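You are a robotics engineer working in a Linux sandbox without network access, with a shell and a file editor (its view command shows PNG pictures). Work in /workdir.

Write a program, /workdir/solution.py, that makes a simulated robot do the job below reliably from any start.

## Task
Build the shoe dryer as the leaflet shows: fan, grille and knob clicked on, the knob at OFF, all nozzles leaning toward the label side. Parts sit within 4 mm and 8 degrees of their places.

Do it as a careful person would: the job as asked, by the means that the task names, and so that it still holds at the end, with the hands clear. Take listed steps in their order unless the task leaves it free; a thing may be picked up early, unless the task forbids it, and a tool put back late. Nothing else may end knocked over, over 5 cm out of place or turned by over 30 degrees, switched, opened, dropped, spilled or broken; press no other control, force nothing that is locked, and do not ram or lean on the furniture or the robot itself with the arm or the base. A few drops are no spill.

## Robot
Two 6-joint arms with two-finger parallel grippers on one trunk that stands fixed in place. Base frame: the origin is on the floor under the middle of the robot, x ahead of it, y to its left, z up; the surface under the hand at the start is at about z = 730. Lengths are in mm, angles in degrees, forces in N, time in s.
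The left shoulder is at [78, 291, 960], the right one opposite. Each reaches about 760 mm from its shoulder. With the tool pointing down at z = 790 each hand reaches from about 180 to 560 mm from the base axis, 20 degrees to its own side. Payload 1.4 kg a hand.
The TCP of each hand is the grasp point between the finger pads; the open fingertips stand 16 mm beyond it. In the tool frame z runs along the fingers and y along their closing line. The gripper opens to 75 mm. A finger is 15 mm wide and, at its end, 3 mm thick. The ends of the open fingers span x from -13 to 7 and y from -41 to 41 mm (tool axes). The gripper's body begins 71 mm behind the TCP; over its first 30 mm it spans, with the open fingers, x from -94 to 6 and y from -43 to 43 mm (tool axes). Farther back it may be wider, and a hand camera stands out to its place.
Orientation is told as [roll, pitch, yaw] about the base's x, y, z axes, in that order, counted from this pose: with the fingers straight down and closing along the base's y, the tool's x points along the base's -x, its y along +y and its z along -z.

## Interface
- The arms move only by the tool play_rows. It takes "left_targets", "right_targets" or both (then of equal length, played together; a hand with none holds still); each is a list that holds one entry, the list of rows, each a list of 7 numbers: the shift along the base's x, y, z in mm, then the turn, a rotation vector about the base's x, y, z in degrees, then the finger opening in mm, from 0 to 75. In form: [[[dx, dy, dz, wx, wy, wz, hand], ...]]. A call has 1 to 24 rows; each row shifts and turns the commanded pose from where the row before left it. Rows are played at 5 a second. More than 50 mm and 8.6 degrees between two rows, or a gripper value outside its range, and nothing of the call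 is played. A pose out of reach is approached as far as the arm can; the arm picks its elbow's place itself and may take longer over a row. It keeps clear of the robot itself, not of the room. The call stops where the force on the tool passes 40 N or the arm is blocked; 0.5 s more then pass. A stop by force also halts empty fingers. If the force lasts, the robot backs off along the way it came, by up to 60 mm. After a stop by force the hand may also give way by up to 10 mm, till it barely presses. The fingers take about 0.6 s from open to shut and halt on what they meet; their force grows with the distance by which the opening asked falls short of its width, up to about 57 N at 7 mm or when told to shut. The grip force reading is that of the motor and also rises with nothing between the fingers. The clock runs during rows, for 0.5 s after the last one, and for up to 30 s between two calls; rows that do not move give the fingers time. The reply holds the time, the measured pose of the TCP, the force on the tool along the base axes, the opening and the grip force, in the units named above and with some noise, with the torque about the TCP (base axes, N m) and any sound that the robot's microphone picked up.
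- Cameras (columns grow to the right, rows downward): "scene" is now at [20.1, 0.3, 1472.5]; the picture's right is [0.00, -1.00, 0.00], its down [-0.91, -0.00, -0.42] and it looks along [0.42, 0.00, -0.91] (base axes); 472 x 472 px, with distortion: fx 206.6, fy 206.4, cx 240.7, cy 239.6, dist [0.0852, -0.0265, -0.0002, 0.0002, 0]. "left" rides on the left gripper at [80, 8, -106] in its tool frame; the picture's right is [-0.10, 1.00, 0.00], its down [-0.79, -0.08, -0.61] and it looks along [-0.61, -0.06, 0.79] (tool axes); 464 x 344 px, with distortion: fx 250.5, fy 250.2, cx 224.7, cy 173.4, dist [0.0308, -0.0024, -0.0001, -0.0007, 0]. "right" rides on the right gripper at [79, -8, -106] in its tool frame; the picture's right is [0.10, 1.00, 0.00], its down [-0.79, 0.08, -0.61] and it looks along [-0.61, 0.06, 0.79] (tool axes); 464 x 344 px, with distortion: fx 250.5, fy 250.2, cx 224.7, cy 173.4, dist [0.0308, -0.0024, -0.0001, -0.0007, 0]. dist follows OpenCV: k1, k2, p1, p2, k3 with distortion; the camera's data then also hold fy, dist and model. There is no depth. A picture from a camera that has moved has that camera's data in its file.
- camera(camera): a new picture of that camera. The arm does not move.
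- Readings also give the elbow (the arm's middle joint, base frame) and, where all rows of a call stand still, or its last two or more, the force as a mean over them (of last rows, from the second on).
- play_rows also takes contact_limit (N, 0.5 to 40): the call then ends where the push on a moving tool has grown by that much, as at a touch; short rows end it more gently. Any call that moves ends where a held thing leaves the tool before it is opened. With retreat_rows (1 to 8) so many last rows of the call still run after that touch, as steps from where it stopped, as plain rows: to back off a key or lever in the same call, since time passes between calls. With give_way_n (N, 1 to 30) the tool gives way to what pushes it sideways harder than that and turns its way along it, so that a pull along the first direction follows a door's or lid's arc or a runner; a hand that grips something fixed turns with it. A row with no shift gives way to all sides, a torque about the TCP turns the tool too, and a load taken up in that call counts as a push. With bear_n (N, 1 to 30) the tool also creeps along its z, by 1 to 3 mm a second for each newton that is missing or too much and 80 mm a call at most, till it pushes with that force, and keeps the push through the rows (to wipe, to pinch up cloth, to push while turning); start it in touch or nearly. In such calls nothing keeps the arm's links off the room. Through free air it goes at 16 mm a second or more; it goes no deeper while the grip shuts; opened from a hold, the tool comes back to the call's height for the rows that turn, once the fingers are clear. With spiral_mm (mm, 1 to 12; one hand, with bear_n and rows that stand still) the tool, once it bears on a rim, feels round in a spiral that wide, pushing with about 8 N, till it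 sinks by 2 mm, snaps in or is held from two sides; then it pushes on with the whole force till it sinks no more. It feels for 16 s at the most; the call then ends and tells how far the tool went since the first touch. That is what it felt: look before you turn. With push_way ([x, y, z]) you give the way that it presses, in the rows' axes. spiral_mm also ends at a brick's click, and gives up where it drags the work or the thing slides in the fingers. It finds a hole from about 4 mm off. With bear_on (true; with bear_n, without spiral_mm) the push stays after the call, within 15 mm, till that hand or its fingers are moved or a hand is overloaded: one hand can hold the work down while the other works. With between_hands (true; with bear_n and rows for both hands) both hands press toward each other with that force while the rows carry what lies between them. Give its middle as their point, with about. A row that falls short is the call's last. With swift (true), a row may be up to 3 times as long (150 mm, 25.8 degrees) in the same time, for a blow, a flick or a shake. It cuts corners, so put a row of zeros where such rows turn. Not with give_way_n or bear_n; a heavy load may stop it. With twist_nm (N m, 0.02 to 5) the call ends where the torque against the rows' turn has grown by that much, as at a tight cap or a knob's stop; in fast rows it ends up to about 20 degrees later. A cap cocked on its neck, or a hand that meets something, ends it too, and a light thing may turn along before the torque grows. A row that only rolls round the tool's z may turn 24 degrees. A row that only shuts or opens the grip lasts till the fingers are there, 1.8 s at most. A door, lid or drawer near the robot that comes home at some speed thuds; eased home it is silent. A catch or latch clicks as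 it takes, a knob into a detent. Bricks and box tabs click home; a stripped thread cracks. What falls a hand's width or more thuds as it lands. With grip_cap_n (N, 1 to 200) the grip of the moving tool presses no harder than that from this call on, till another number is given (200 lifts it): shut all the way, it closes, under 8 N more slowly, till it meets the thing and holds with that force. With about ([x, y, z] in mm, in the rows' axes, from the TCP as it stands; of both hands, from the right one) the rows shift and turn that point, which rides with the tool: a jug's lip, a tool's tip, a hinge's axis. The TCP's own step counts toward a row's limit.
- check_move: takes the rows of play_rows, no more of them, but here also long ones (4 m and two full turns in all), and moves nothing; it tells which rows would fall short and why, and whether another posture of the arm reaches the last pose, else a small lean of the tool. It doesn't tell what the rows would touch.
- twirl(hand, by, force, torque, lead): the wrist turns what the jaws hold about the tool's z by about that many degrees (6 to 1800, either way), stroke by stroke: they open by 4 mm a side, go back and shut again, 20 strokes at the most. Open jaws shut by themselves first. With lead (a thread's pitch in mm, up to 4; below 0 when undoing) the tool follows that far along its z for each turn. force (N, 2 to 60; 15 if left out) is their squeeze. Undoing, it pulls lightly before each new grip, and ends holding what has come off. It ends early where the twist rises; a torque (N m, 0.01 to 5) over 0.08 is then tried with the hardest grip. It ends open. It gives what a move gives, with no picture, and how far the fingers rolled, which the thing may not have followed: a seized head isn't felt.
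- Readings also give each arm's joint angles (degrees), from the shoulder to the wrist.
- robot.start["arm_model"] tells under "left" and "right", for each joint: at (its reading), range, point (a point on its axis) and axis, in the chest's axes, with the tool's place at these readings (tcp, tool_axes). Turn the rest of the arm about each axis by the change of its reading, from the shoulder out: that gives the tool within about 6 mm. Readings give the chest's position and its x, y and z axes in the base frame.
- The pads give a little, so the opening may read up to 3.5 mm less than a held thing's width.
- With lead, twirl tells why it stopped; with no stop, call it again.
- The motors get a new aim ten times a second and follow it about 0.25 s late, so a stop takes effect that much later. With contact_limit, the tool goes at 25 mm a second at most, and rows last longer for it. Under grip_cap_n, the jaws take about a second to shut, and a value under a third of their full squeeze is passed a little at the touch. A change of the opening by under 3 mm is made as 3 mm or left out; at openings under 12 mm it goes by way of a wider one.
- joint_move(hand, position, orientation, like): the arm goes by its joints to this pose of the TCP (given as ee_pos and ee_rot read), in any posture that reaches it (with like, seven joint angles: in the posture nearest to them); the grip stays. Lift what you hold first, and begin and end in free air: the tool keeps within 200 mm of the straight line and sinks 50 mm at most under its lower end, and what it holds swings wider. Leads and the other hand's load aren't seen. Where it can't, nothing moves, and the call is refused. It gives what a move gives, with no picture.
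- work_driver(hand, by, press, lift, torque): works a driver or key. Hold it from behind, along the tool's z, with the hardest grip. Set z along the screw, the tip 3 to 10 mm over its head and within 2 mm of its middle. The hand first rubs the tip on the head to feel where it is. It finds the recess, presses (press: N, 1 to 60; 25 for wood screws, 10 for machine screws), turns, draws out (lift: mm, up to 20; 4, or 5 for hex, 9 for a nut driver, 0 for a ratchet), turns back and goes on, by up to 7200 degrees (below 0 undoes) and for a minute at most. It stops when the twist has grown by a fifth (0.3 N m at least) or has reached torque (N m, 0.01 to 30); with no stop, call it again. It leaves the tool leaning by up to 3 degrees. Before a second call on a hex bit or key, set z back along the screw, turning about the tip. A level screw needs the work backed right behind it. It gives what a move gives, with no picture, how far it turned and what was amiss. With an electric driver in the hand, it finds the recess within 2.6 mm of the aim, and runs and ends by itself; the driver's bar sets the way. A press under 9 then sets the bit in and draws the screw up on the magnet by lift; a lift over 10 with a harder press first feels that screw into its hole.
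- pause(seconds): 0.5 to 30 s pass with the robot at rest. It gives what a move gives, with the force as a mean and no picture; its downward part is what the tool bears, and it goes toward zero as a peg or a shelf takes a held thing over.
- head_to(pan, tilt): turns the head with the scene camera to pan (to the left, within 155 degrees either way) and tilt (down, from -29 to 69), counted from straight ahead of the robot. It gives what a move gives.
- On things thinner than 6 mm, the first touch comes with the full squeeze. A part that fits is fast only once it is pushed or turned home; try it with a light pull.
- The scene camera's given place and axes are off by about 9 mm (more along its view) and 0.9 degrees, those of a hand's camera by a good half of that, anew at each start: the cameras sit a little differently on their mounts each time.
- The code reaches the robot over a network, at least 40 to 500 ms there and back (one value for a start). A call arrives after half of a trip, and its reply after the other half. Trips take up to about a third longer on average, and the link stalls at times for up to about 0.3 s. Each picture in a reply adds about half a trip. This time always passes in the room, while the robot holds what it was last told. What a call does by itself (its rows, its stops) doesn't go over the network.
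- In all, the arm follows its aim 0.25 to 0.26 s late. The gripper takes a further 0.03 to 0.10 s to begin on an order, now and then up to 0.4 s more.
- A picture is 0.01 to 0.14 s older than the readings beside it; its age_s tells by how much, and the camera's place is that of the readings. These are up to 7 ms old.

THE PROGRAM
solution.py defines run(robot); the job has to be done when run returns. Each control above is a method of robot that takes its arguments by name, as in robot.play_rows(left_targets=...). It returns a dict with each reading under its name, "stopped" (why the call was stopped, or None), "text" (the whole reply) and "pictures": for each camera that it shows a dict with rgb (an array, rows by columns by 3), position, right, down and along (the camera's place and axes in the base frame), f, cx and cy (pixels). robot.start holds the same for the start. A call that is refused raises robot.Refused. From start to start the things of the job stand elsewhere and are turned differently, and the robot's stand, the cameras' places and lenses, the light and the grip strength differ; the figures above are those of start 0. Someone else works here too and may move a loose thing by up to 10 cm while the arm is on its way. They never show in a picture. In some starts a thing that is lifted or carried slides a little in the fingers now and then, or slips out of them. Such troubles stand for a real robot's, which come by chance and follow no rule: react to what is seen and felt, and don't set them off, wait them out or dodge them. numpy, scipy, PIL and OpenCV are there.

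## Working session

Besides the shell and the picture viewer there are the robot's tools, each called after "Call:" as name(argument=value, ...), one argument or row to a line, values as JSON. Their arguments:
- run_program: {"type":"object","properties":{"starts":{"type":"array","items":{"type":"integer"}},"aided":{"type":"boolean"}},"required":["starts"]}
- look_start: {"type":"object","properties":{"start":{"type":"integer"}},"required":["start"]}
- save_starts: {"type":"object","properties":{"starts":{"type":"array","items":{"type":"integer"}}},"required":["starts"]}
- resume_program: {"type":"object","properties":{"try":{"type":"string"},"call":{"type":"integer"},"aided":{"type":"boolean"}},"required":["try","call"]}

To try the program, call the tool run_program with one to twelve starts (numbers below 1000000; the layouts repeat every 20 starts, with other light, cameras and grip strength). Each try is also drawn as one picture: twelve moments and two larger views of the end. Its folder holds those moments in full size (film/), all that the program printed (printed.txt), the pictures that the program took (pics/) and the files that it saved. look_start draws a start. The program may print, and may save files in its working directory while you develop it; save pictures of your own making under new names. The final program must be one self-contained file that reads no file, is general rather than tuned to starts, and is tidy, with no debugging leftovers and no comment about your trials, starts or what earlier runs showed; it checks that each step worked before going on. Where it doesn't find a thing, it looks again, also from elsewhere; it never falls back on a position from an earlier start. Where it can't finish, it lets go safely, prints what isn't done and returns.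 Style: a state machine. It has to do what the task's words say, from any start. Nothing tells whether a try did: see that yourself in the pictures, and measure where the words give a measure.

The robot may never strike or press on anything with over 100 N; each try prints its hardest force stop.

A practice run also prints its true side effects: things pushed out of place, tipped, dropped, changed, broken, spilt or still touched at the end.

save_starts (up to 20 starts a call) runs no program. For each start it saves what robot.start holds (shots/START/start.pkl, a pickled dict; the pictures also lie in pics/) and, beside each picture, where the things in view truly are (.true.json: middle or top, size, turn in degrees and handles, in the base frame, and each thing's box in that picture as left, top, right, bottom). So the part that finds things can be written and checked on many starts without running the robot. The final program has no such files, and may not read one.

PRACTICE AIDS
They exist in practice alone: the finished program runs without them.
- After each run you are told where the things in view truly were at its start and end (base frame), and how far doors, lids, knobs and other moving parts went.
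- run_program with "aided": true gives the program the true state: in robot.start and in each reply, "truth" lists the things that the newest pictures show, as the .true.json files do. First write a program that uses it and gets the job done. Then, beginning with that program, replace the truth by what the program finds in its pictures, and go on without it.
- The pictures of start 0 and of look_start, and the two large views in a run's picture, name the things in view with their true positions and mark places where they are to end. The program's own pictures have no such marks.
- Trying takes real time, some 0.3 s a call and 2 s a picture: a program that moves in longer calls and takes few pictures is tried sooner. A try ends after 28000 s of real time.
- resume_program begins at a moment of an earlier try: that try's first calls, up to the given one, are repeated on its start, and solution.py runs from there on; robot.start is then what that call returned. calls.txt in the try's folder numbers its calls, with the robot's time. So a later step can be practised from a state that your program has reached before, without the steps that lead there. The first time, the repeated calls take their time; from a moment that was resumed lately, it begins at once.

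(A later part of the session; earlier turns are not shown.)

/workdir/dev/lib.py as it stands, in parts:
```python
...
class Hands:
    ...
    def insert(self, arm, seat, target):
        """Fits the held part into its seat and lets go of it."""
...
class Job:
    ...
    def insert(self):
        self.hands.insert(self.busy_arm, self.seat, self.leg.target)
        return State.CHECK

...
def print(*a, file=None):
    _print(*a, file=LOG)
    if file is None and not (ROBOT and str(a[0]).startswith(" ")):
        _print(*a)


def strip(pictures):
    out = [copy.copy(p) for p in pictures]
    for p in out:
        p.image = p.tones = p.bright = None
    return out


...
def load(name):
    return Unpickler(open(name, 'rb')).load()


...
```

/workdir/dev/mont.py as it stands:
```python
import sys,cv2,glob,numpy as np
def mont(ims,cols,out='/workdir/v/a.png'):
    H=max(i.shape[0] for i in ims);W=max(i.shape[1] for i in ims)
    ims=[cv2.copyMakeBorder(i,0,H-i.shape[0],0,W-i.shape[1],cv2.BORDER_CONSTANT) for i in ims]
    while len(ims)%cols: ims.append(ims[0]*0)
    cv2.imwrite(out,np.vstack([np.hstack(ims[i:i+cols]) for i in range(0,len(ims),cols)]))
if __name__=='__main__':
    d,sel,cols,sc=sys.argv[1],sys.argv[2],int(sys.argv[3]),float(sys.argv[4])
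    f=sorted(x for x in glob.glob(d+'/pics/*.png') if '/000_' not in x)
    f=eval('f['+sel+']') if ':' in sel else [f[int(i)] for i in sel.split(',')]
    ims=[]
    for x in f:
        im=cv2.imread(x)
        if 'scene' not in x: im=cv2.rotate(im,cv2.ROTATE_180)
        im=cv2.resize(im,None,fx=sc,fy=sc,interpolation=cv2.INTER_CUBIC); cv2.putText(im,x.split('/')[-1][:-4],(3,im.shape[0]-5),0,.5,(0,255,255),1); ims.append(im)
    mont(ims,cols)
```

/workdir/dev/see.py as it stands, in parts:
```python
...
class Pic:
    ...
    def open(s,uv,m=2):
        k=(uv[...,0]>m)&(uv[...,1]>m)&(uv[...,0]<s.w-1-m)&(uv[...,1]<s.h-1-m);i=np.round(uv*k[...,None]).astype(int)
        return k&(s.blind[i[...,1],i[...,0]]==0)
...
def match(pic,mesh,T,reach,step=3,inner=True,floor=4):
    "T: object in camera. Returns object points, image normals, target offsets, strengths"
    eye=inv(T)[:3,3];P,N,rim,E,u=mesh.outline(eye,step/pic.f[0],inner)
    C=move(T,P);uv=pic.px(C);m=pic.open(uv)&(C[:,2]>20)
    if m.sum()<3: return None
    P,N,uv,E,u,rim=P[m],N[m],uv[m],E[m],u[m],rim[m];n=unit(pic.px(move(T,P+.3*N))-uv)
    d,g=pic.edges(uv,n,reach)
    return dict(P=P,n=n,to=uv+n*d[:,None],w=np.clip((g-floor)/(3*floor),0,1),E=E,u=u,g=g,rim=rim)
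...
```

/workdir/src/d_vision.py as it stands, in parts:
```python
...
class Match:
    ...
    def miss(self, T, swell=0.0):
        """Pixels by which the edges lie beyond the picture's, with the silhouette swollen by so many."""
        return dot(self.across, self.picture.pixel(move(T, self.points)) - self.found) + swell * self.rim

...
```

```bash
cd /workdir; grep -n "   try\|^[0-9]* [A-Z]\|seated\|carry\|stopped\|knob\|^[A-Z_]*:" runs/050_start46/log.txt | cut -c1-250 | head -90; grep -n -B12 -A6 "stopped" runs/050_start62/log.txt | cut -c1-160
```

```text
1:0 CALIBRATE 0.0
2:66 FIND 107.1
10:    knob [0.83] [264. -34. 743.]
16:142 CHOOSE 266.8
18:145 PICK 279.6
23:PICK: something has been moved
24:149 RECOVER 284.9
25:149 FIND 284.9
28:166 CHOOSE 311.2
30:167 PICK 311.2
53:189 CARRY 337.4
54:   carry [(0.7, [('left', [461.0, 108.0, 770.0], 20), ('left', [461.0, 108.0, 770.0], 20)])]
55:189 INSERT 337.4
93:   try (0, 0) True [ 1.4 -0.3 -1.9]
102:229 CHECK 387.9
103:229 CHOOSE 387.9
105:232 PICK 392.5
124:250 CARRY 413.9
125:   carry [(1.2, [('left', [462.0, 108.0, 800.0], 1), ('left', [462.0, 108.0, 800.0], 1)])]
126:250 INSERT 413.9
161:   try (0, 0) True [ 0.5 -0.5 -0.3]
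170:285 CHECK 451.9
173:   seated filter [-0.1  0.6  1.5] [ 1.3 -0.3  0. ]
174:   seated filter [-0.1  0.6  1.5] [ 1.3 -0.3  0. ]
175:286 CHOOSE 451.9
177:289 PICK 456.6
196:307 CARRY 477.5
197:   carry [(0.4, [('left', [462.0, 109.0, 800.0], 0), ('left', [462.0, 109.0, 800.0], 0)])]
198:307 INSERT 477.5
230:  stopped left 505.8 stopped in row 3 (left hand): the arm was blocked; the commanded pose 
232:INSERT: the part met something
233:332 RECOVER 505.8
235:333 CARRY 505.8
236:   carry [(9.0, [('left', [462.0, 109.0, 800.0], 2), ('left', [511.0, 285.0, 740.0], 2), ('left', [511.0, 285.0, 740.0], 0), ('left', [462.0, 109.0, 800.0], 0)])]
237:333 PUT_DOWN 505.8
264:361 CHOOSE 538.3
266:364 PICK 544.6
284:381 CARRY 564.4
285:   carry [(0.7, [('left', [462.0, 108.0, 800.0], 0), ('left', [462.0, 108.0, 800.0], 0)])]
286:381 INSERT 564.4
337:   try (0, 1.8) True [ 2.5  1.8 -1.3]
346:432 CHECK 626.7
349:   seated grille [ 0.1 -0.2  0.1] [0.7 0.1 0. ]
350:   seated grille [ 0.1 -0.2  0.1] [0.7 0.1 0. ]
351:433 CHOOSE 626.7
352:   knob [(7.6, [('right', [256.0, -32.0, 743.0], 21), ('right', [456.0, 32.0, 800.0], 70)])]
353:436 PICK 631.6
354:    refit knob True 41 0.84 [-0.   2.4 -0.   0.1  0.1 -2.1] -0.14
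355:    shot 028 knob
365:    refit knob True 53 0.71 [ 0.4  0.1  0.1  0.3  0.9 -0.1] 0.02
366:    shot 029 knob
374:456 CARRY 654.4
375:   carry [(11.6, [('right', [456.0, 32.0, 800.0], 72), ('right', [456.0, 32.0, 800.0], 72)])]
376:456 INSERT 654.4
378:INSERT: the base is not where it was
379:459 RECOVER 660.5
381:460 CARRY 660.5
382:   carry [(16.1, [('right', [456.0, 32.0, 800.0], 71), ('right', [345.0, 165.0, 749.0], 31)]), (16.1, [('right', [456.0, 32.0, 800.0], 71), ('right', [345.0, 165.0, 749.0], 31)])]
383:460 PUT_DOWN 660.5
404:    refit knob True 45 0.89 [-0.8 -4.4 -2.2  2.1 -3.7 -1.7] -0.09
405:    shot 030 knob
406:484 CHOOSE 697.9
407:   knob [(1.6, [('left', [347.0, 165.0, 738.0], 14), ('left', [456.0, 33.0, 800.0], 10)])]
408:487 PICK 704.6
409:    refit knob True 41 0.91 [ 0.5 -3.3  0.  -0.  -1.8 -0.2] 0.04
410:    shot 031 knob
420:    refit knob True 50 0.85 [ 0.9  0.9  0.3 -0.1  0.3 -0. ] -0.13
421:    shot 032 knob
429:507 CARRY 726.4
430:   carry [(0.0, [('left', [456.0, 32.0, 800.0], 11), ('left', [456.0, 32.0, 800.0], 11)])]
431:507 INSERT 726.4
463:   try (0, 0) False [ 2.8 -1.2  8.2]
507:   try (1.7, 0) False [0.2 0.2 7.3]
543:   try (-1.7, 0) False [-1.   1.7  8.3]
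589:   try (0, 1.6) False [-0.7  0.9  8.8]
626:   try (0, -1.6) False [ 4.  -3.1  8.1]
638:INSERT: the knob does not go in
639:671 RECOVER 951.8
641:672 CARRY 951.8
642:   carry [(7.9, [('left', [456.0, 33.0, 800.0], 10), ('left', [343.0, 9.0, 740.0], 10), ('left', [343.0, 9.0, 740.0], 0), ('left', [456.0, 33.0, 800.0], 0)])]
643:672 PUT_DOWN 951.8
664:    refit knob True 42 0.88 [-2.4  1.2 -0.5 -0.5 -4.7  0.6] -0.08
665:    shot 047 knob
666:696 CHOOSE 986.7
667:   knob [(1.3, [('left', [341.0, 10.0, 740.0], 5), ('left', [455.0, 33.0, 800.0], 0)])]
668:699 PICK 992.0
669:    refit knob True 41 0.78 [-0.6  0.1  0.1 -2.2  1.7 -0.6] 0.05
670:    shot 048 knob
678:    refit knob True 50 0.65 [ 0.   0.3 -0.1 -0.2 -0.2 -0. ] -0.11
679:    shot 049 knob
45-      creep 1.1 [-0.5 -0.3  0. ] [-0.2  0.4  0.2] -1.0 [ 0.4 -0.6  0. ]
46-      order 6.0 [0 0 0] [-0.6  1.   5.7] [-0.4  0.9  0.8] 
47-      order 6.0 [0 0 0] [-0.6  1.   5.2] [-0.7  1.7 -0.1] 
48-      order 6.0 [0 0 0] [-0.  -0.7  5.4] [-1.8  0.5 -0.4] 
49-      order 6.0 [0 0 0] [ 0.1 -0.6  5.4] [-0.8 -0.8  0.4] 
50-      order 6.0 [0 0 0] [ 0.4 -0.3  5.3] [-0.1  1.5  0.9] 
51-      order 3.0 [0 0 0] [ 0.9 -0.4  3.4] [-1.  -0.4  1.3] 
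52-      order 0.0 [0 0 0] [ 0.5 -0.2  1. ] [-0.7 -0.1  0.7] 
53-      order -3.0 [0 0 0] [ 0.4 -0.2 -0.7] [-1.1  0.3  2.9] 
54-      order -6.0 [0 0 0] [ 0.3 -0.3 -0.8] [-1.   0.6  3.5] 
55-      order -9.0 [0 0 0] [ 0.6 -0.  -1. ] [-1.5  0.1  4.1] 
56-      order -1.0 [ 0.   0.  -1.5] [ 0.5 -0.1 -0.9] [0.  0.7 1.9] 
57:  stopped left 386.3 stopped in row 1 (left hand): the force on the tool passed its limit a
58-      creep 37.2 [-0. -0.  0.] [-0.3  0.3  0.1] 2.3 [ 2.2 -3.4 -2.5]
59-      creep 33.5 [-0.2 -0.2 -0.2] [-0.4  0.2  0. ] 3.8 [ 0.5  0.3 -0.7]
60-      creep 29.1 [ 1.1 -0.8 -0.3] [-0.5  0.1  0.1] 0.0 [-0.1  0.6 -0.1]
61-      creep 22.9 [-0.5  0.2  0. ] [-0.5  0.1  0.2] 0.0 [ 0.6  0.3 -0.5]
62-      creep 16.4 [-0.5  0.9  0.4] [-0.5  0.   0.2] 0.0 [0.  0.1 0.6]
63-      creep 10.7 [-0.1 -0.2 -0.1] [-0.4  0.1  0.2] 0.0 [-0.3  0.5 -0.8]
```

```bash
cd /workdir; cat dev/dbg.py | head -30; python3 dev/dbg.py 050_start46 28,29,30,31,32,48 3 1.3; grep -n "knob" runs/050_start46/log.txt | sed -n 1,4p | cut -c1-200; python3 - <<'E'
import json,glob
for f in glob.glob('/workdir/shots/6/pics/*scene*.true.json')+glob.glob('/workdir/shots/17/pics/*scene*.true.json'):
    for t in json.load(open(f)) if isinstance(json.load(open(f)),list) else json.load(open(f)).get('things',[]):
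        if 'knob' in t['name']: print(t)
E
```

```text
import sys,cv2,glob
from mont import mont
d=glob.glob('/workdir/runs/'+sys.argv[1]+'*')[0];sel=sys.argv[2];cols=int(sys.argv[3]);sc=float(sys.argv[4])
f=sorted(glob.glob(d+'/dbg_*.jpg'));f=eval('f['+sel+']') if ':' in sel else [f[int(i)] for i in sel.split(',')]
mont([cv2.resize(cv2.imread(x),None,fx=sc,fy=sc,interpolation=cv2.INTER_AREA) for x in f],cols)
10:    knob [0.83] [264. -34. 743.]
352:   knob [(7.6, [('right', [256.0, -32.0, 743.0], 21), ('right', [456.0, 32.0, 800.0], 70)])]
354:    refit knob True 41 0.84 [-0.   2.4 -0.   0.1  0.1 -2.1] -0.14
355:    shot 028 knob
{'name': 'black timer knob', 'centre': [264.0, -34.0, 743.0], 'size': [27.0, 27.0, 17.0], 'yaw': -108.0, 'tilt': 87, 'foot_top_z': [725.0, 762.0], 'box': [250, 276, 258, 283]}
{'name': 'black timer knob', 'centre': [305.0, -165.0, 743.0], 'size': [27.0, 27.0, 17.0], 'yaw': -95.0, 'tilt': 85, 'foot_top_z': [725.0, 761.0], 'box': [266, 272, 274, 279]}
```

View /workdir/v/a.png

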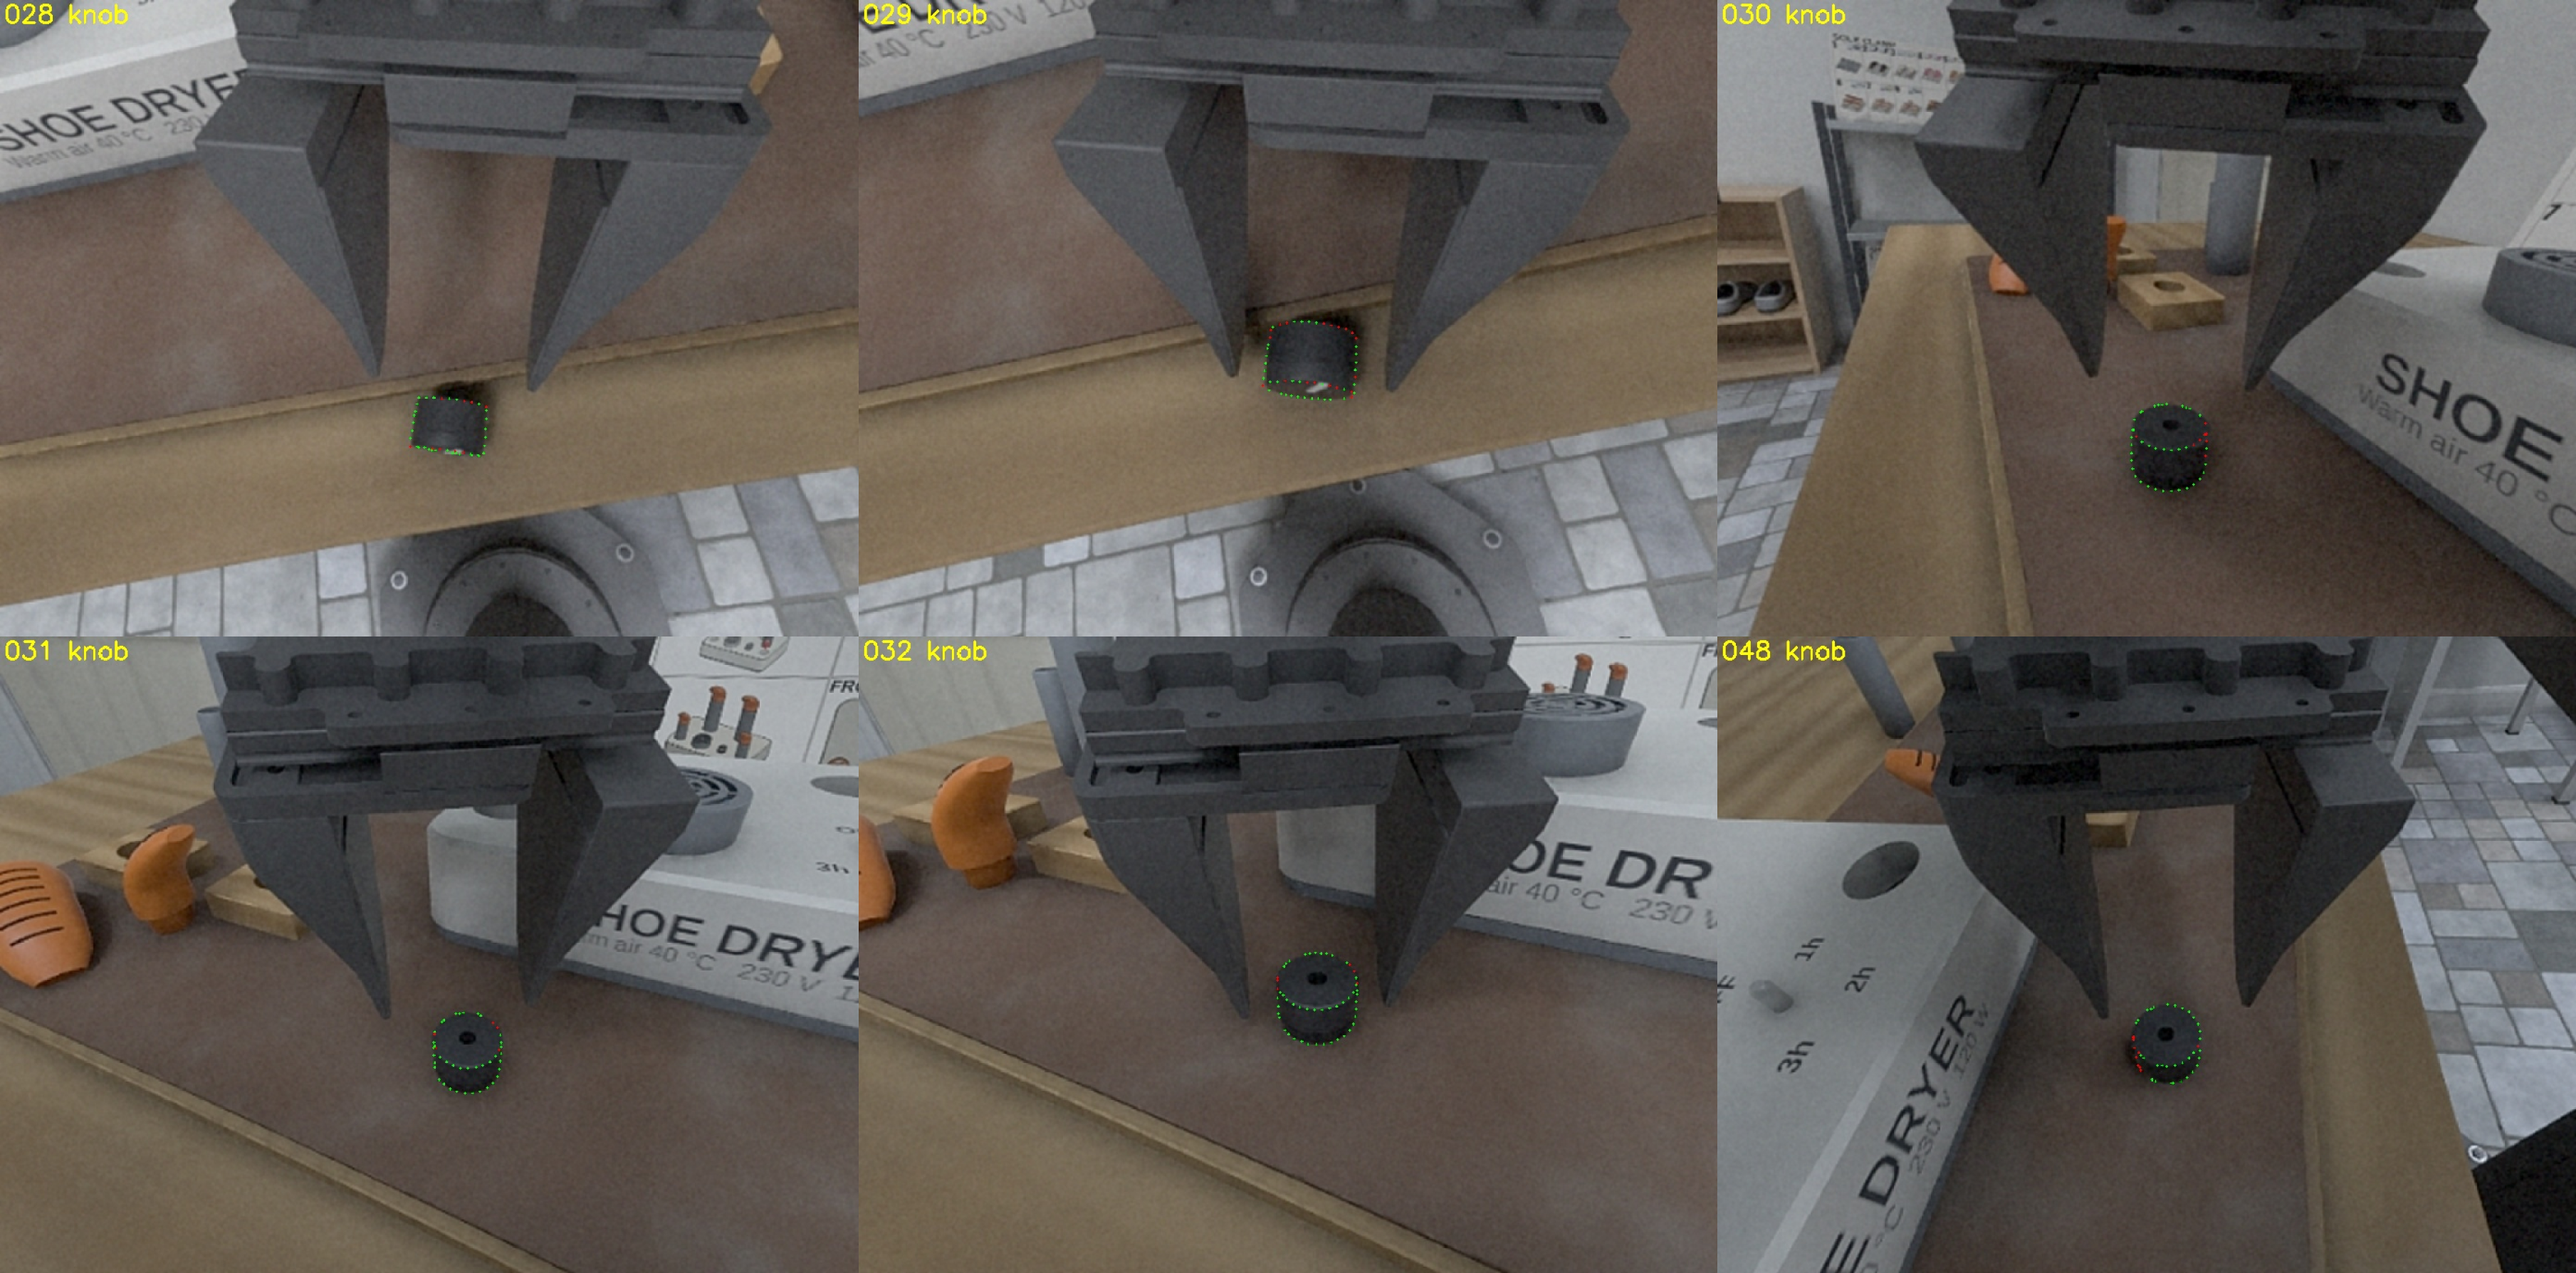

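```bash
cd /workdir; sed -n '60,260p' src/i_eyes.py; sed -n 1,16p runs/050_start46/log.txt | cut -c1-250
```

```text
        for picture in sorted(pictures, key=lambda picture: norm(picture.T[:3, 3] - T[:3, 3])):
            screens = self.screens(picture)
            if len(views) < 5 and coverage(picture, kind, T, screens)[0] > 0.45:
                views.append((picture, inv(picture.T), screens, 0.8))
        if not views:
            return 0.0, T
        fit = Fit(views, kind.meshes, T, spread_in_room(T, kind.centre, 6, 6, 4, 10, 10, 12), rough=True)
        rest, askew = kind.nearest_rest(fit.T)
        rest = self.world.grounded(kind, rest)
        if askew < 12 and abs(rest[2, 3] - fit.T[2, 3]) < 6:
            flat = Fit(views, kind.meshes, rest, spread_in_room(rest, kind.centre, 3, 3, 0.8, 0.5, 0.5, 6), (3, 2, 2), rough=True)
            fit = flat if flat.quality > fit.quality - 0.05 else fit
        share = np.mean([coverage(picture, kind, fit.T, screens)[1] for picture, _, screens, _ in views])
        likely = self.world.likelihood(kind, fit.T) if resting else 1
        return fit.quality * ramp(share, 0.35, 0.75) * ramp(fit.count, 0, 50) * likely, fit.T

    def refit(self, picture, part, *doubt):
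        """Fits a part anew where it should be, within shifts and turns along the room's axes.

        Tells whether it is there; None means that the picture does not show the place.
        """
        kind, screens, back = part.kind, self.screens(picture, [part]), inv(picture.T)
        if coverage(picture, kind, part.T, screens)[0] < 0.15:
            print('    refit hidden', kind.name, file=LOG)  # DEV
            return None
        doubt, views = spread_in_room(part.T, kind.centre, *doubt), [(picture, back, screens, 0.01)]
        rough = scant(picture, kind.meshes, back @ part.T)
        fit = Fit(views, kind.meshes, part.T, doubt, rough=rough)
        if fit.quality < 0.65:
            start = picture.T @ search_pose(picture, kind.meshes, back @ part.T, 3 * doubt, self.rng)
            fit = max(fit, Fit(views, kind.meshes, start, 3 * doubt, prior=part.T, rough=rough), key=lambda fit: fit.quality)
        there = bool(fit.quality > (0.27 if kind is FAN else 0.4) and coverage(picture, kind, fit.T, screens)[1] > 0.55)
        print('    refit', kind.name, there, fit.count, round(fit.quality, 2), step_between(part.T, fit.T).round(1), round(fit.matches[0][2], 2), file=LOG)  # DEV
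        show(picture, [(kind.meshes, back @ fit.T)], kind.name)  # DEV
        if there:
            part.T = with_line(fit.T, [picture])[0] if kind is KNOB else fit.T
        return there

    def see_hold(self, arm, *doubt, spin=0.0):
        """Fits the held part anew in a picture of its hand; returns that picture, or None if nothing fits.

        The doubt is along and about the tool's axes, the spin about the part's own. A part may also have
        slid down between the pads, or swung; such a pose must be clearly the better one.
        """
        picture, hold = self.shoot(arm.side), arm.held
        kind, back, masked = hold.part.kind, inv(self.rig.mount[arm.side]), copy.copy(picture)
        own = picture.cover(back @ hold.T, [hull.verts for hull in kind.hulls], grow=4)
        masked.blind = picture.blind | (picture.cover(inv(picture.T) @ self.rig.place("base"), HOLES, grow=2) > own)
        views, pads, down = [(masked, back, (), 0.01)], move(inv(hold.T), (0, 0, 9)), -arm.tool[2, :3] * (1, 0, 1)
        sliding = np.r_[2.0 * down @ hold.T[:3, :3], 0, 0, 0]
        near = spread_in_room(hold.T, pads, *doubt) + spread(0, 0, 0, 0, 0, spin) + np.outer(sliding, sliding)
        fit_from = functools.partial(Fit, views, kind.meshes, rough=scant(masked, kind.meshes, back @ hold.T))
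        fit = fit_from(hold.T, near)
        merit, count = fit.merit(kind.meshes[0])
        log = [(round(float(merit)), round(float(count)))]  # DEV
        for enough, margin, slide, turn, tries in ((0.85, 0.06, 0, 1, 0), (0.6, 0.15, 2.5, 9, 24), (0.4, 0.2, 7, 32, 96)):
            if merit < enough * count:
                slid = shifted(hold.first if tries else hold.T, np.arange(0, 14, 2)[:, None] * down)
                wide = near + spread_in_room(hold.T, pads, slide, 0, slide, turn / 8, turn, turn / 8) + spread(0, 0, 0, 0, 0, turn / 2)
                starts = slid[self.rng.integers(5, size=tries)] @ twist(self.rng.multivariate_normal(np.zeros(6), wide / 2, tries, method="eigh"))
                outlined = [inv(back) @ search_pose(masked, kind.meshes, back @ slid[2], wide, self.rng) for _ in range(tries // 24)]
                fits = [fit_from(start, wide, prior=slid[2] if tries else start) for start in (*slid, *starts, *outlined)]
                merits = np.array([other.merit(kind.meshes[0]) for other in fits])
                best = merits[:, 0].argmax()
                log.append((round(float(merits[best, 0])), round(float(merits[best, 1]))))  # DEV
                if merits[best, 0] > merit + 3 + margin * count:
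                    fit, (merit, count) = fits[best], merits[best]
        print('    hold', log, step_between(hold.T @ pose(p=pads), fit.T @ pose(p=pads)).round(1), round(fit.matches[0][2], 2), file=LOG)  # DEV
        if merit < 0.08 * count:
            show(picture, [(kind.meshes, back @ fit.T)], 'not held')  # DEV
            return None
        hold.T = fit.T
        if kind is KNOB:
            hold.T = inv(picture.T @ back) @ with_line(picture.T @ back @ fit.T, [picture])[0]
        return picture

    def miss_parts(self, picture, more=(), loose=True):
        """Loses the parts that a picture should show and does not.

        The fan cannot be told from its dark well, and a lost grille may be covering the filter.
        """
        held = [arm.held.part for arm in self.arms.values() if arm.held]
        covered = any(part.kind is GRILLE and part.T is None and part not in held for part in self.world.parts)
        hidden = (FAN, FILTER) if covered else (FAN,)
        for part in self.world.parts:
            if part.T is not None and (part.kind not in hidden if part.seat else loose):
                shown, share = coverage(picture, part.kind, part.T, [*self.screens(picture, [part]), *more])
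                if shown > 0.6 and share < 0.3 or (part.seat and part.kind is FILTER and shown > 0.2 and share < 0.1):
                    print('  gone', part.kind.name, picture.camera, round(shown, 2), round(share, 2))  # DEV
                    show(picture, [(part.kind.meshes, inv(picture.T) @ part.T)], 'gone')  # DEV
                    part.lose()

    def orient_knob(self, knob, pictures):
        """Finds which end of the knob bears the line, and where it points; an unseen line is on the lower end."""
        ends = sorted((knob.T, knob.T @ pose(rx(180), KNOB.height * UP)), key=lambda T: -T[2, 2])
        for looked_at in (None, *(end for end in ends if end[2, 2] > -0.5)):
            for side in sorted(SIDE, key=lambda side: -SIDE[side] * knob.centre[1]) if looked_at is not None else ():
                self.arms[OTHER[side]].park()
                if self.arms[side].go_view(knob.centre, (200, 400), lambda _, cameras: norm(cameras[:, :3, 3] - knob.centre) / 10
                                           + angle_between(cameras[:, :3, 3] - knob.centre, looked_at[:3, 2]), (25, 88), [knob, "board"]):
                    pictures = [*pictures, self.shoot(side)]
                    self.learn(pictures[-1])
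                    break
            T, contrast = max((with_line(end, pictures) for end in ends), key=lambda reading: reading[1])
            if contrast > LINE_CONTRAST:
                knob.T = T
                return
        knob.T = ends[1]

    def refind_base(self, picture, more=()):
        """Seeks the base anywhere in a picture of the scene, or near its place in one of a hand; tells whether it was found."""
        state, doubt, anywhere = self.rig.state.copy(), self.rig.doubt.copy(), picture.camera == "scene"
        if anywhere:
            self.rig.put("base", search_base(picture, self.rig.level))
        else:
            self.rig.loosen("base", 6)
        self.world.carry_fitted()
        found = self.learn(picture, ["base"], more, 0.45 if anywhere else 0.65)["base"]
        if not found:
            self.rig.state, self.rig.doubt = state, doubt
            self.world.carry_fitted()
        return found

    def scan(self, targets, wanted=3):
        """Near pictures that show each target from several directions."""
        pictures, ways = [], [[] for _ in targets]

        def novelty(i, eyes):
            return np.min([*(angle_between(eyes - targets[i], way) for way in ways[i]), np.full(len(eyes), 50)], 0)

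        def cost(postures, cameras):
            eyes, points = cameras[:, :3, 3], move(inv(cameras), targets)
            x, y = points[..., 0] / points[..., 2], points[..., 1] / points[..., 2]
            worth = ((abs(x) < 0.65) & (abs(y + 0.28) < 0.25) & (points[..., 2] > 0)) * ramp(norm(points), 430, 230)
            gain = sum(worth[:, i] * novelty(i, eyes) * (1 + (i == index)) for i in range(len(targets)) if len(ways[i]) < wanted)
            return 0.05 * norm(postures - arm.joints) - gain

        for index in np.argsort(-targets[:, 1]):
            sides = sorted(SIDE, key=lambda side: -SIDE[side] * targets[index, 1])
            for _ in range(wanted):
                for arm in map(self.arms.get, sides if len(ways[index]) < wanted else ()):
                    self.arms[OTHER[arm.side]].park()
                    if arm.go_view(targets[index], (200, 420), cost, (38, 88), ["board"]):
                        picture = self.shoot(arm.side)
                        self.learn(picture)
                        self.miss_parts(picture)
                        pictures.append(picture)
                        eye = picture.T[:3, 3]
                        shown = picture.sees(picture.project(targets), 22) & (norm(targets - eye) < 400)
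                        for i in np.flatnonzero(shown & ~behind_base(self.rig, eye, targets)):
                            ways[i] += [eye - targets[i]] * int(novelty(i, eye[None])[0] > 18)
                        break
        return pictures

    def find_fixtures(self):
        """Finds the base, the board and the leaflet in a new picture of the scene camera."""
        picture = self.shoot("scene")
        middle = plan_points(self.rig.level + BASE_TOP)[40:150:2, 100:280:2].reshape(-1, 3)
        uv = picture.project(middle)
        colours = picture.sample(picture.image, uv[None])[0][picture.sees(uv)]
        picture.shade(np.median(colours[np.argsort(colours.min(1))[-len(colours) // 20:]], 0))
        self.rig.put("base", search_base(picture, self.rig.level))
        self.balance(picture)
        self.rig.put("board", search_board(picture, self.rig.level))
        self.rig.put("leaflet", search_leaflet(picture, self.rig.level))
        results = self.learn(picture, ("board", "base", "leaflet"))
        self.world.table = search_table(picture, self.rig.level, self.rig.place("board"))
        return picture, results

    def survey(self, side):
        """Pictures of the base and of this arm's half of the table, from postures that differ widely."""
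        arm, pictures = self.arms[side], []
        base, board = self.rig.place("base")[:3, 3], self.rig.place("board")[:3, 3]
        spots = [(-110, 60), (-90, 260), (-60, 440), (130, 420), (170, 200), (20, 250)]
        targets = [base + BASE_TOP * UP] * 3 + [board + [x, y * SIDE[side], 25] for x, y in spots]

        def cost(postures, cameras):
            novelty = [norm((postures - picture.joints) * [1, 1, 1, 1, 1, 0.6]) for picture in pictures]
            return norm(cameras[:, :3, 3] - target) / 6 + 0.1 * abs(postures[:, 5]) - np.min([*novelty, np.full(len(cameras), 55)], 0)

        for target in targets:
            if not arm.go_view(target, (220, 460), cost, (40, 88), skip=["base", "board"]):
                continue
            picture = self.shoot(side)
            if not pictures:
                self.balance(picture)
                if not self.rig.fit_mount(side, [picture], self.rng):
                    continue
                self.prepare(picture)
            self.learn(picture)
            pictures.append(picture)
        return pictures

    def review(self, pictures):
        """Goes through the survey's pictures once more, now that the estimates are close."""
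        for picture in pictures:
            self.rig.last_joints = {side: np.full(6, 1e3) for side in SIDE}
            self.prepare(picture)
            self.learn(picture, ("board", "base", "leaflet") if picture.camera == "scene" else ("base", "board"))
0 CALIBRATE 0.0
66 FIND 107.1
  targets [[455, 460, 752], [605, -290, 742], [265, -35, 742], [455, 105, 812], [530, 15, 812], [530, -325, 752], [515, 380, 752], [535, 120, 812], [540, 455, 752], [470, -130, 752], [375, 360, 752], [380, 480, 752], [370, -320, 752], [465, 295, 752]
    long tube [0.87] [518. 390. 805.]
    long tube [0.86] [ 534. -334.  805.]
    short tube [0.87] [550. 456. 777.]
    short tube [0.82] [ 614. -289.  767.]
    grille [0.8] [342.  27. 749.]
    fan [0.12, 0.64, 0.0, 0.17] [455. 465. 754.]
    knob [0.83] [264. -34. 743.]
    large nozzle [0.9] [ 372. -302.  780.]
    large nozzle [0.77] [381. 474. 780.]
    small nozzle [0.9] [379. 345. 771.]
    small nozzle [0.92] [ 476. -123.  771.]
    filter [0.87] [473. 298. 748.]
142 CHOOSE 266.8
```

```bash
cd /workdir; grep -n "LINE_CONTRAST" src/*.py; sed -n '/^LINE_CONTRAST/,/^def [a-v]/p' src/*.py | head -60; sed -n '/^def with_line/,/^$/p' src/*.py | head -5; cat src/z_dev.py | sed -n 1,90p; ls runs/050_start46 | head -30; ls runs/050_start46/pics | sed -n 1,70p | tr '\n' ' '
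```

```text
src/i_eyes.py:164:            if contrast > LINE_CONTRAST:
src/i_find.py:3:LINE_CONTRAST = 0.3
src/i_find.py:50:    if contrast < LINE_CONTRAST:
LINE_CONTRAST = 0.3
KNOB_LINE = box(np.linspace(-1.05, 1.05, 4), np.linspace(1.35, 12.35, 17), [0])


def behind_base(rig, eye, points):
def with_line(T, pictures):
    """A knob's pose turned so that its y axis lies along the white line on its top, and that line's contrast."""
    turns, excess, weights = np.arange(-180, 180, 2), 0.0, 0.0
    rays = move(T, np.linspace((0, 3.5, KNOB.height), (0, 10, KNOB.height), 9) @ rz(-turns))
    for picture in pictures:
# DEV{
SHOTS = []


def show(picture, items, label):
    sc = 2
    im = (255 * (picture.raw[..., ::-1] / 255.) ** .7).astype(np.uint8)
    im = cv2.resize(im, None, fx=sc, fy=sc, interpolation=cv2.INTER_CUBIC)
    for meshes, T in items:
        M = Match(picture, meshes, T, 2, [(m, U) for ms, U in items if ms is not meshes for m in ms[:1]], spacing=4)
        uv = (picture.pixel(move(T, M.points)) + .5) * sc - .5
        for u, o in zip(uv, (abs(M.miss(T)) < 1) & (M.weight > .15)):
            cv2.circle(im, (int(round(u[0])), int(round(u[1]))), 1, (0, 255, 0) if o else (0, 0, 255), -1)
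    if picture.camera != 'scene':
        im = cv2.rotate(im, cv2.ROTATE_180)
    label = '%03d %s' % (len(SHOTS), label)
    cv2.putText(im, label, (4, 24), 0, .9, (0, 255, 255), 2)
    print('    shot', label, file=LOG)
    if ROBOT: cv2.imwrite('dbg_%03d.jpg' % len(SHOTS), im)
    SHOTS.append(label)


import copyreg, pickle, re, os, time
np.set_printoptions(precision=2, suppress=True, linewidth=200)


def kind_named(name):
    return next(k for k in globals().values() if isinstance(k, Kind) and k.name == name)


copyreg.pickle(Kind, lambda k: (kind_named, (k.name,)))


class Counted:
    def __init__(self, robot, calls=0):
        self.robot, self.calls, self.start, self.Refused = robot, calls, robot.start, robot.Refused

    def __getattr__(self, name):
        if name.startswith('__') or name == 'robot':

        def call(**kw):
            self.calls += 1
            self.last = getattr(self.robot, name)(**kw)
            return self.last
        return call

    def __reduce__(self):
        return the_robot, (self.calls,)


ROBOT = []


def the_robot(calls):
    if ROBOT:
        ROBOT[0].calls = calls
        return ROBOT[0]


class Log:
    def write(self, text):
        if ROBOT:
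            with open('log.txt', 'a') as f:
                f.write(text)


LOG = Log()
_print = print


def print(*a, file=None):
    _print(*a, file=LOG)
    if file is None and not (ROBOT and str(a[0]).startswith(" ")):
        _print(*a)


def strip(pictures):
    out = [copy.copy(p) for p in pictures]
    for p in out:
        p.image = p.tones = p.bright = None
    return out


def revive(pictures, white):
    for p in pictures:
        p.image = cv2.GaussianBlur(p.raw.astype(np.float32), (0, 0), .7)
        p.shade(white[p.camera])
    return pictures

calls.txt
dbg_000.jpg
dbg_001.jpg
dbg_002.jpg
dbg_003.jpg
dbg_004.jpg
dbg_005.jpg
dbg_006.jpg
dbg_007.jpg
dbg_008.jpg
dbg_009.jpg
dbg_010.jpg
dbg_011.jpg
dbg_012.jpg
dbg_013.jpg
dbg_014.jpg
dbg_015.jpg
dbg_016.jpg
dbg_017.jpg
dbg_018.jpg
dbg_019.jpg
dbg_020.jpg
dbg_021.jpg
dbg_022.jpg
dbg_023.jpg
dbg_024.jpg
dbg_025.jpg
dbg_026.jpg
dbg_027.jpg
dbg_028.jpg
000_left.json 000_left.png 000_right.json 000_right.png 000_scene.json 000_scene.png 006_scene.json 006_scene.png 011_left.json 011_left.png 014_left.json 014_left.png 018_left.json 018_left.png 022_left.json 022_left.png 025_left.json 025_left.png 029_left.json 029_left.png 033_left.json 033_left.png 037_left.json 037_left.png 041_left.json 041_left.png 049_right.json 049_right.png 052_right.json 052_right.png 056_right.json 056_right.png 060_right.json 060_right.png 064_right.json 064_right.png 067_right.json 067_right.png 071_right.json 071_right.png 076_right.json 076_right.png 080_right.json 080_right.png 084_scene.json 084_scene.png 090_left.json 090_left.png 094_left.json 094_left.png 097_left.json 097_left.png 1003_left.json 1003_left.png 1007_left.json 1007_left.png 1013_left.json 1013_left.png 101_left.json 101_left.png 1043_left.json 1043_left.png 1048_left.json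 1048_left.png 104_left.json 104_left.png 1054_left.json 1054_left.png 1057_left.json 1057_left.png 
```

```bash
cd /workdir; sed -n 1,75p src/i_find.py; sed -n 90,144p src/z_dev.py; ls runs/050_start46/*.pkl | tr '\n' ' '; sed -n 125,145p runs/050_start46/calls.txt | cut -c1-80
```

```text
# ---------------------------------------------------------------- finding parts

LINE_CONTRAST = 0.3
KNOB_LINE = box(np.linspace(-1.05, 1.05, 4), np.linspace(1.35, 12.35, 17), [0])


def behind_base(rig, eye, points):
    """Which points the base hides from an eye."""
    back = inv(rig.place("base"))
    return behind_box(np.array([(-139, -84, 0), (139, 84, BASE_TOP - 1)]), move(back, eye), move(back, points))


def coverage(picture, kind, T, screens):
    """How many points of a part a picture could show, and the share of them that has its colour."""
    points = move(inv(picture.T) @ T, kind.skin)
    uv = picture.pixel(points)
    shown = picture.sees(uv) & (points[:, 2] > 20)
    for mesh, place in screens:
        back = inv(place)
        shown[shown] = ~mesh.hides(back[:3, 3], move(back, points[shown]))
    return shown.mean(), picture.sample(picture.tones[kind.colour], uv[None])[0][shown].sum() / max(shown.sum(), 1)


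def line_turn(picture, T):
    """Fits a blurred white bar to a knob's top; returns how far that bar is turned from the knob's y axis."""
    v, u = np.nonzero(picture.cover(inv(picture.T) @ T, [oval(11, 11, KNOB.height)]) > picture.blind)
    pixels, light = np.c_[u, v], picture.bright[v, u]

    def misfit(guess):
        x, y, turn, blur = guess
        spots = picture.project(move(T @ pose(rz(turn), (x, y, KNOB.height)), KNOB_LINE))
        model = np.c_[np.exp(-0.5 * (norm(pixels[:, None] - spots) / blur) ** 2).sum(1), np.ones(len(light))]
        return np.r_[(model @ np.linalg.lstsq(model, light, rcond=None)[0] - light) / 0.05, x, y, turn / 10]

    return least_squares(misfit, [0, 0, 0, 1.2], loss="soft_l1", x_scale=[1, 1, 5, 0.5]).x[2] if len(light) > 120 else 0.0


def with_line(T, pictures):
    """A knob's pose turned so that its y axis lies along the white line on its top, and that line's contrast."""
    turns, excess, weights = np.arange(-180, 180, 2), 0.0, 0.0
    rays = move(T, np.linspace((0, 3.5, KNOB.height), (0, 10, KNOB.height), 9) @ rz(-turns))
    for picture in pictures:
        eye, uv = move(inv(T), picture.T[:3, 3]) - KNOB.height * UP, picture.project(rays)
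        shown = picture.sees(uv)
        if angle_between(eye, UP) < 74 and shown.mean() > 0.7:
            light, weight = picture.sample(picture.bright, uv), eye[2] / norm(eye) ** 3
            excess = excess + weight * ((light - np.median(light)) * shown).mean(1) / (np.median(light) + 0.1)
            weights += weight
    contrast = np.max(excess) / weights if weights else 0.0
    if contrast < LINE_CONTRAST:
        return T, contrast
    peak = np.maximum(excess - excess.max() / 2, 0) * (abs((turns - turns[excess.argmax()] + 180) % 360 - 180) < 40)
    T = T @ pose(rz(heading(peak @ rz(turns)[:, :2, 0])))
    turn = line_turn(min(pictures, key=lambda picture: norm(picture.T[:3, 3] - T[:3, 3])), T)
    print('    line', round(contrast, 2), heading(peak @ rz(turns)[:, :2, 0]).round(1), round(turn, 1), file=LOG)  # DEV
    return T @ pose(rz(turn)), contrast


class Search:
    """Finds loose parts in calibrated pictures: votes of their colour in space propose poses, edges decide."""

    CELL = 5.0
    LOW = np.array([160.0, -660.0, TABLE_LEVEL - 3])
    SHAPE = (132, 264, 31)
    COLOURS = ("dark", "orange", "blue")

    def __init__(self, eyes, pictures):
        self.eyes, self.world, self.rng, self.pictures = eyes, eyes.world, eyes.rng, pictures
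        cells = self.LOW + self.CELL * np.indices(self.SHAPE).reshape(3, -1).T
        self.cells = cells[(cells[:, 2] > self.world.ground(cells) - 3) & (self.world.table.distance(cells) < 10)]
        hits, misses = np.zeros((len(self.cells), 3)), np.zeros(len(self.cells))
        for picture in sorted(pictures, key=lambda picture: picture.camera != "scene"):
            shown, tones, plain = self._tones(picture)
            hits[shown] += tones * np.where(plain[:, None], 1, (0.15, 0.7, 0.7))
            misses[shown] += 1 - tones.max(1)


def save(obj, name):
    import sys
    module = sys.modules.setdefault(__name__, type(sys)(__name__))
    module.__dict__.update({k: v for k, v in globals().items() if not k.startswith('__')})
    pickle.dump(obj, open(name, 'wb'))


def note(job):
    robot = ROBOT[0]
    print(robot.calls, job.state.name, max(a.reply['time_s'] for a in job.arms.values()), file=LOG)
    if job.state.name in ('FIND', 'CHOOSE', 'INSERT', 'PUT_DOWN', 'INSPECT'):
        twin = copy.copy(job)
        twin.refused, twin.pictures = None, strip(job.pictures)
        for a in job.arms.values():
            a.reply = {k: v for k, v in a.reply.items() if k != 'pictures'}
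        save(twin, 'state%d.pkl' % robot.calls)


def dump(job, pictures):
    save((job.world, job.eyes.white, strip(pictures)), 'find%d.pkl' % ROBOT[0].calls)


class Unpickler(pickle.Unpickler):
    def find_class(self, module, name):
        return globals()[name] if name in globals() and not module.startswith(('numpy', 'scipy', 'builtins')) else super().find_class(module, name)


def load(name):
    return Unpickler(open(name, 'rb')).load()


def resumed(robot):
    ROBOT[:] = [robot]
    name, *more = open('/workdir/dev/resume.txt').read().split() or ['']
    script = open('/workdir/dev/experiment.txt').read().strip()
    if script and robot.start['time_s'] == 0:
        job = Job(robot)
        while job.state is not State.CHOOSE:
            note(job)
            job.state = getattr(job, job.state.name.lower())()
        exec(open('/workdir/dev/' + script).read(), dict(globals(), job=job))
        return True
    if name and robot.start['time_s'] > 0:
        job = load('/workdir/runs/' + name)
        job.refused = robot.Refused
        revive(job.pictures, job.eyes.white)
        if more:
            exec(open('/workdir/dev/' + more[0]).read(), dict(globals(), job=job))
        else:
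            job.run()
        return True
# DEV}
Seat.clicked = Seat.askew = Hold.setbacks = False  # DEV
runs/050_start46/find136.pkl runs/050_start46/find166.pkl runs/050_start46/find3521.pkl runs/050_start46/find3553.pkl runs/050_start46/state1113.pkl runs/050_start46/state1137.pkl runs/050_start46/state1161.pkl runs/050_start46/state1347.pkl runs/050_start46/state1369.pkl runs/050_start46/state1391.pkl runs/050_start46/state142.pkl runs/050_start46/state149.pkl runs/050_start46/state1567.pkl runs/050_start46/state1595.pkl runs/050_start46/state1618.pkl runs/050_start46/state166.pkl runs/050_start46/state1794.pkl runs/050_start46/state1818.pkl runs/050_start46/state1842.pkl runs/050_start46/state189.pkl runs/050_start46/state2060.pkl runs/050_start46/state2085.pkl runs/050_start46/state2106.pkl runs/050_start46/state229.pkl runs/050_start46/state2294.pkl runs/050_start46/state2317.pkl runs/050_start46/state2340.pkl runs/050_start46/state250.pkl runs/050_start46/state2529.pkl runs/050_start46/state2555.pkl runs/050_start46/state2577.pkl runs/050_start46/state2746.pkl runs/050_start46/state2773.pkl runs/050_start46/state2795.pkl runs/050_start46/state286.pkl runs/050_start46/state2997.pkl runs/050_start46/state3023.pkl runs/050_start46/state3047.pkl runs/050_start46/state307.pkl runs/050_start46/state3235.pkl runs/050_start46/state3260.pkl runs/050_start46/state3282.pkl runs/050_start46/state333.pkl runs/050_start46/state3469.pkl runs/050_start46/state3491.pkl runs/050_start46/state3494.pkl runs/050_start46/state3524.pkl runs/050_start46/state3527.pkl runs/050_start46/state3556.pkl runs/050_start46/state361.pkl runs/050_start46/state381.pkl runs/050_start46/state433.pkl runs/050_start46/state456.pkl runs/050_start46/state460.pkl runs/050_start46/state484.pkl runs/050_start46/state507.pkl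 runs/050_start46/state66.pkl runs/050_start46/state672.pkl runs/050_start46/state696.pkl runs/050_start46/state718.pkl runs/050_start46/state891.pkl runs/050_start46/state916.pkl runs/050_start46/state938.pkl 125 215.3 s camera
126 220.6 s play_rows
127 222.0 s play_rows
128 226.9 s play_rows
129 228.5 s play_rows
130 228.6 s camera
131 231.2 s play_rows
132 232.6 s play_rows
133 232.7 s camera
134 236.0 s play_rows
135 237.4 s play_rows
136 237.5 s camera
137 259.4 s play_rows
138 260.6 s play_rows
139 260.6 s camera
140 265.4 s play_rows
141 266.8 s play_rows
142 266.8 s camera
143 278.2 s play_rows
144 279.6 s play_rows
145 279.7 s camera
```

```bash
cd /workdir/dev; cat > t83.py <<'E'
import glob,re,collections
import numpy as np
C=[];miss=[]
for f in sorted(glob.glob('/workdir/runs/04[4579]_start*/log.txt')+glob.glob('/workdir/runs/050_start*/log.txt')):
    L=open(f).read().split('\n');r=f.split('/')[3];knob=False;st=''
    for i,l in enumerate(L):
        m=re.match(r'(\d+) ([A-Z_]+) ',l)
        if m:
            st=m[0]
            if m[2]=='CHOOSE': knob=False
        if re.match(r'   knob \[',l): knob=True
        m=re.match(r'    line (\S+)',l)
        if m: C.append((float(m[1]),r,st))
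        if r!='050_start46':
            if l.startswith('    refit knob True') and not L[i+2].startswith('    line'): miss.append((r,st,'refit',L[i+1].strip()))
            if knob and l.startswith('    hold') and not L[i+1].startswith('    line'): miss.append((r,st,'hold'))
C.sort();print(len(C),np.percentile([c[0] for c in C],[0,1,5,25,50,75,100]));print(C[:15])
for m in miss: print(m)
E
python3 t83.py; cd ..; python3 - <<'E'
import cv2,numpy as np,sys
sys.path.insert(0,'dev')
from mont import mont
import glob
f=[glob.glob('runs/050_start46/pics/%03d_*.png'%i)[0] for i in (139,142)]
mont([cv2.resize((255*(cv2.imread(x)/255.)**.7).astype(np.uint8),None,fx=1.5,fy=1.5)[::-1,::-1].copy() for x in f],2)
E
```

```text
199 [0.3    0.5294 0.868  1.325  1.69   2.095  2.62  ]
[(0.3, '050_start46', '1347 PUT_DOWN '), (0.5, '050_start57', '424 INSERT '), (0.53, '050_start57', '424 INSERT '), (0.69, '049_start48', '420 PICK '), (0.74, '049_start48', '420 PICK '), (0.75, '050_start46', '2795 INSERT '), (0.79, '049_start48', '441 INSERT '), (0.8, '049_start42', '618 INSERT '), (0.85, '044_start37', '676 INSERT '), (0.85, '050_start62', '387 INSERT '), (0.87, '050_start62', '387 INSERT '), (0.92, '044_start37', '654 PICK '), (0.94, '045_start25', '346 INSERT '), (0.97, '045_start25', '326 PICK '), (0.98, '049_start43', '384 INSERT ')]
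('044_start37', '605 PICK ', 'refit', 'shot 039 knob')
('044_start37', '605 PICK ', 'refit', 'shot 040 knob')
('044_start37', '605 PICK ', 'hold')
('044_start37', '628 PUT_DOWN ', 'hold')
('044_start37', '628 PUT_DOWN ', 'refit', 'shot 041 knob')Traceback (most recent call last):
  File "<stdin>", line 5, in <module>
IndexError: list index out of range
```

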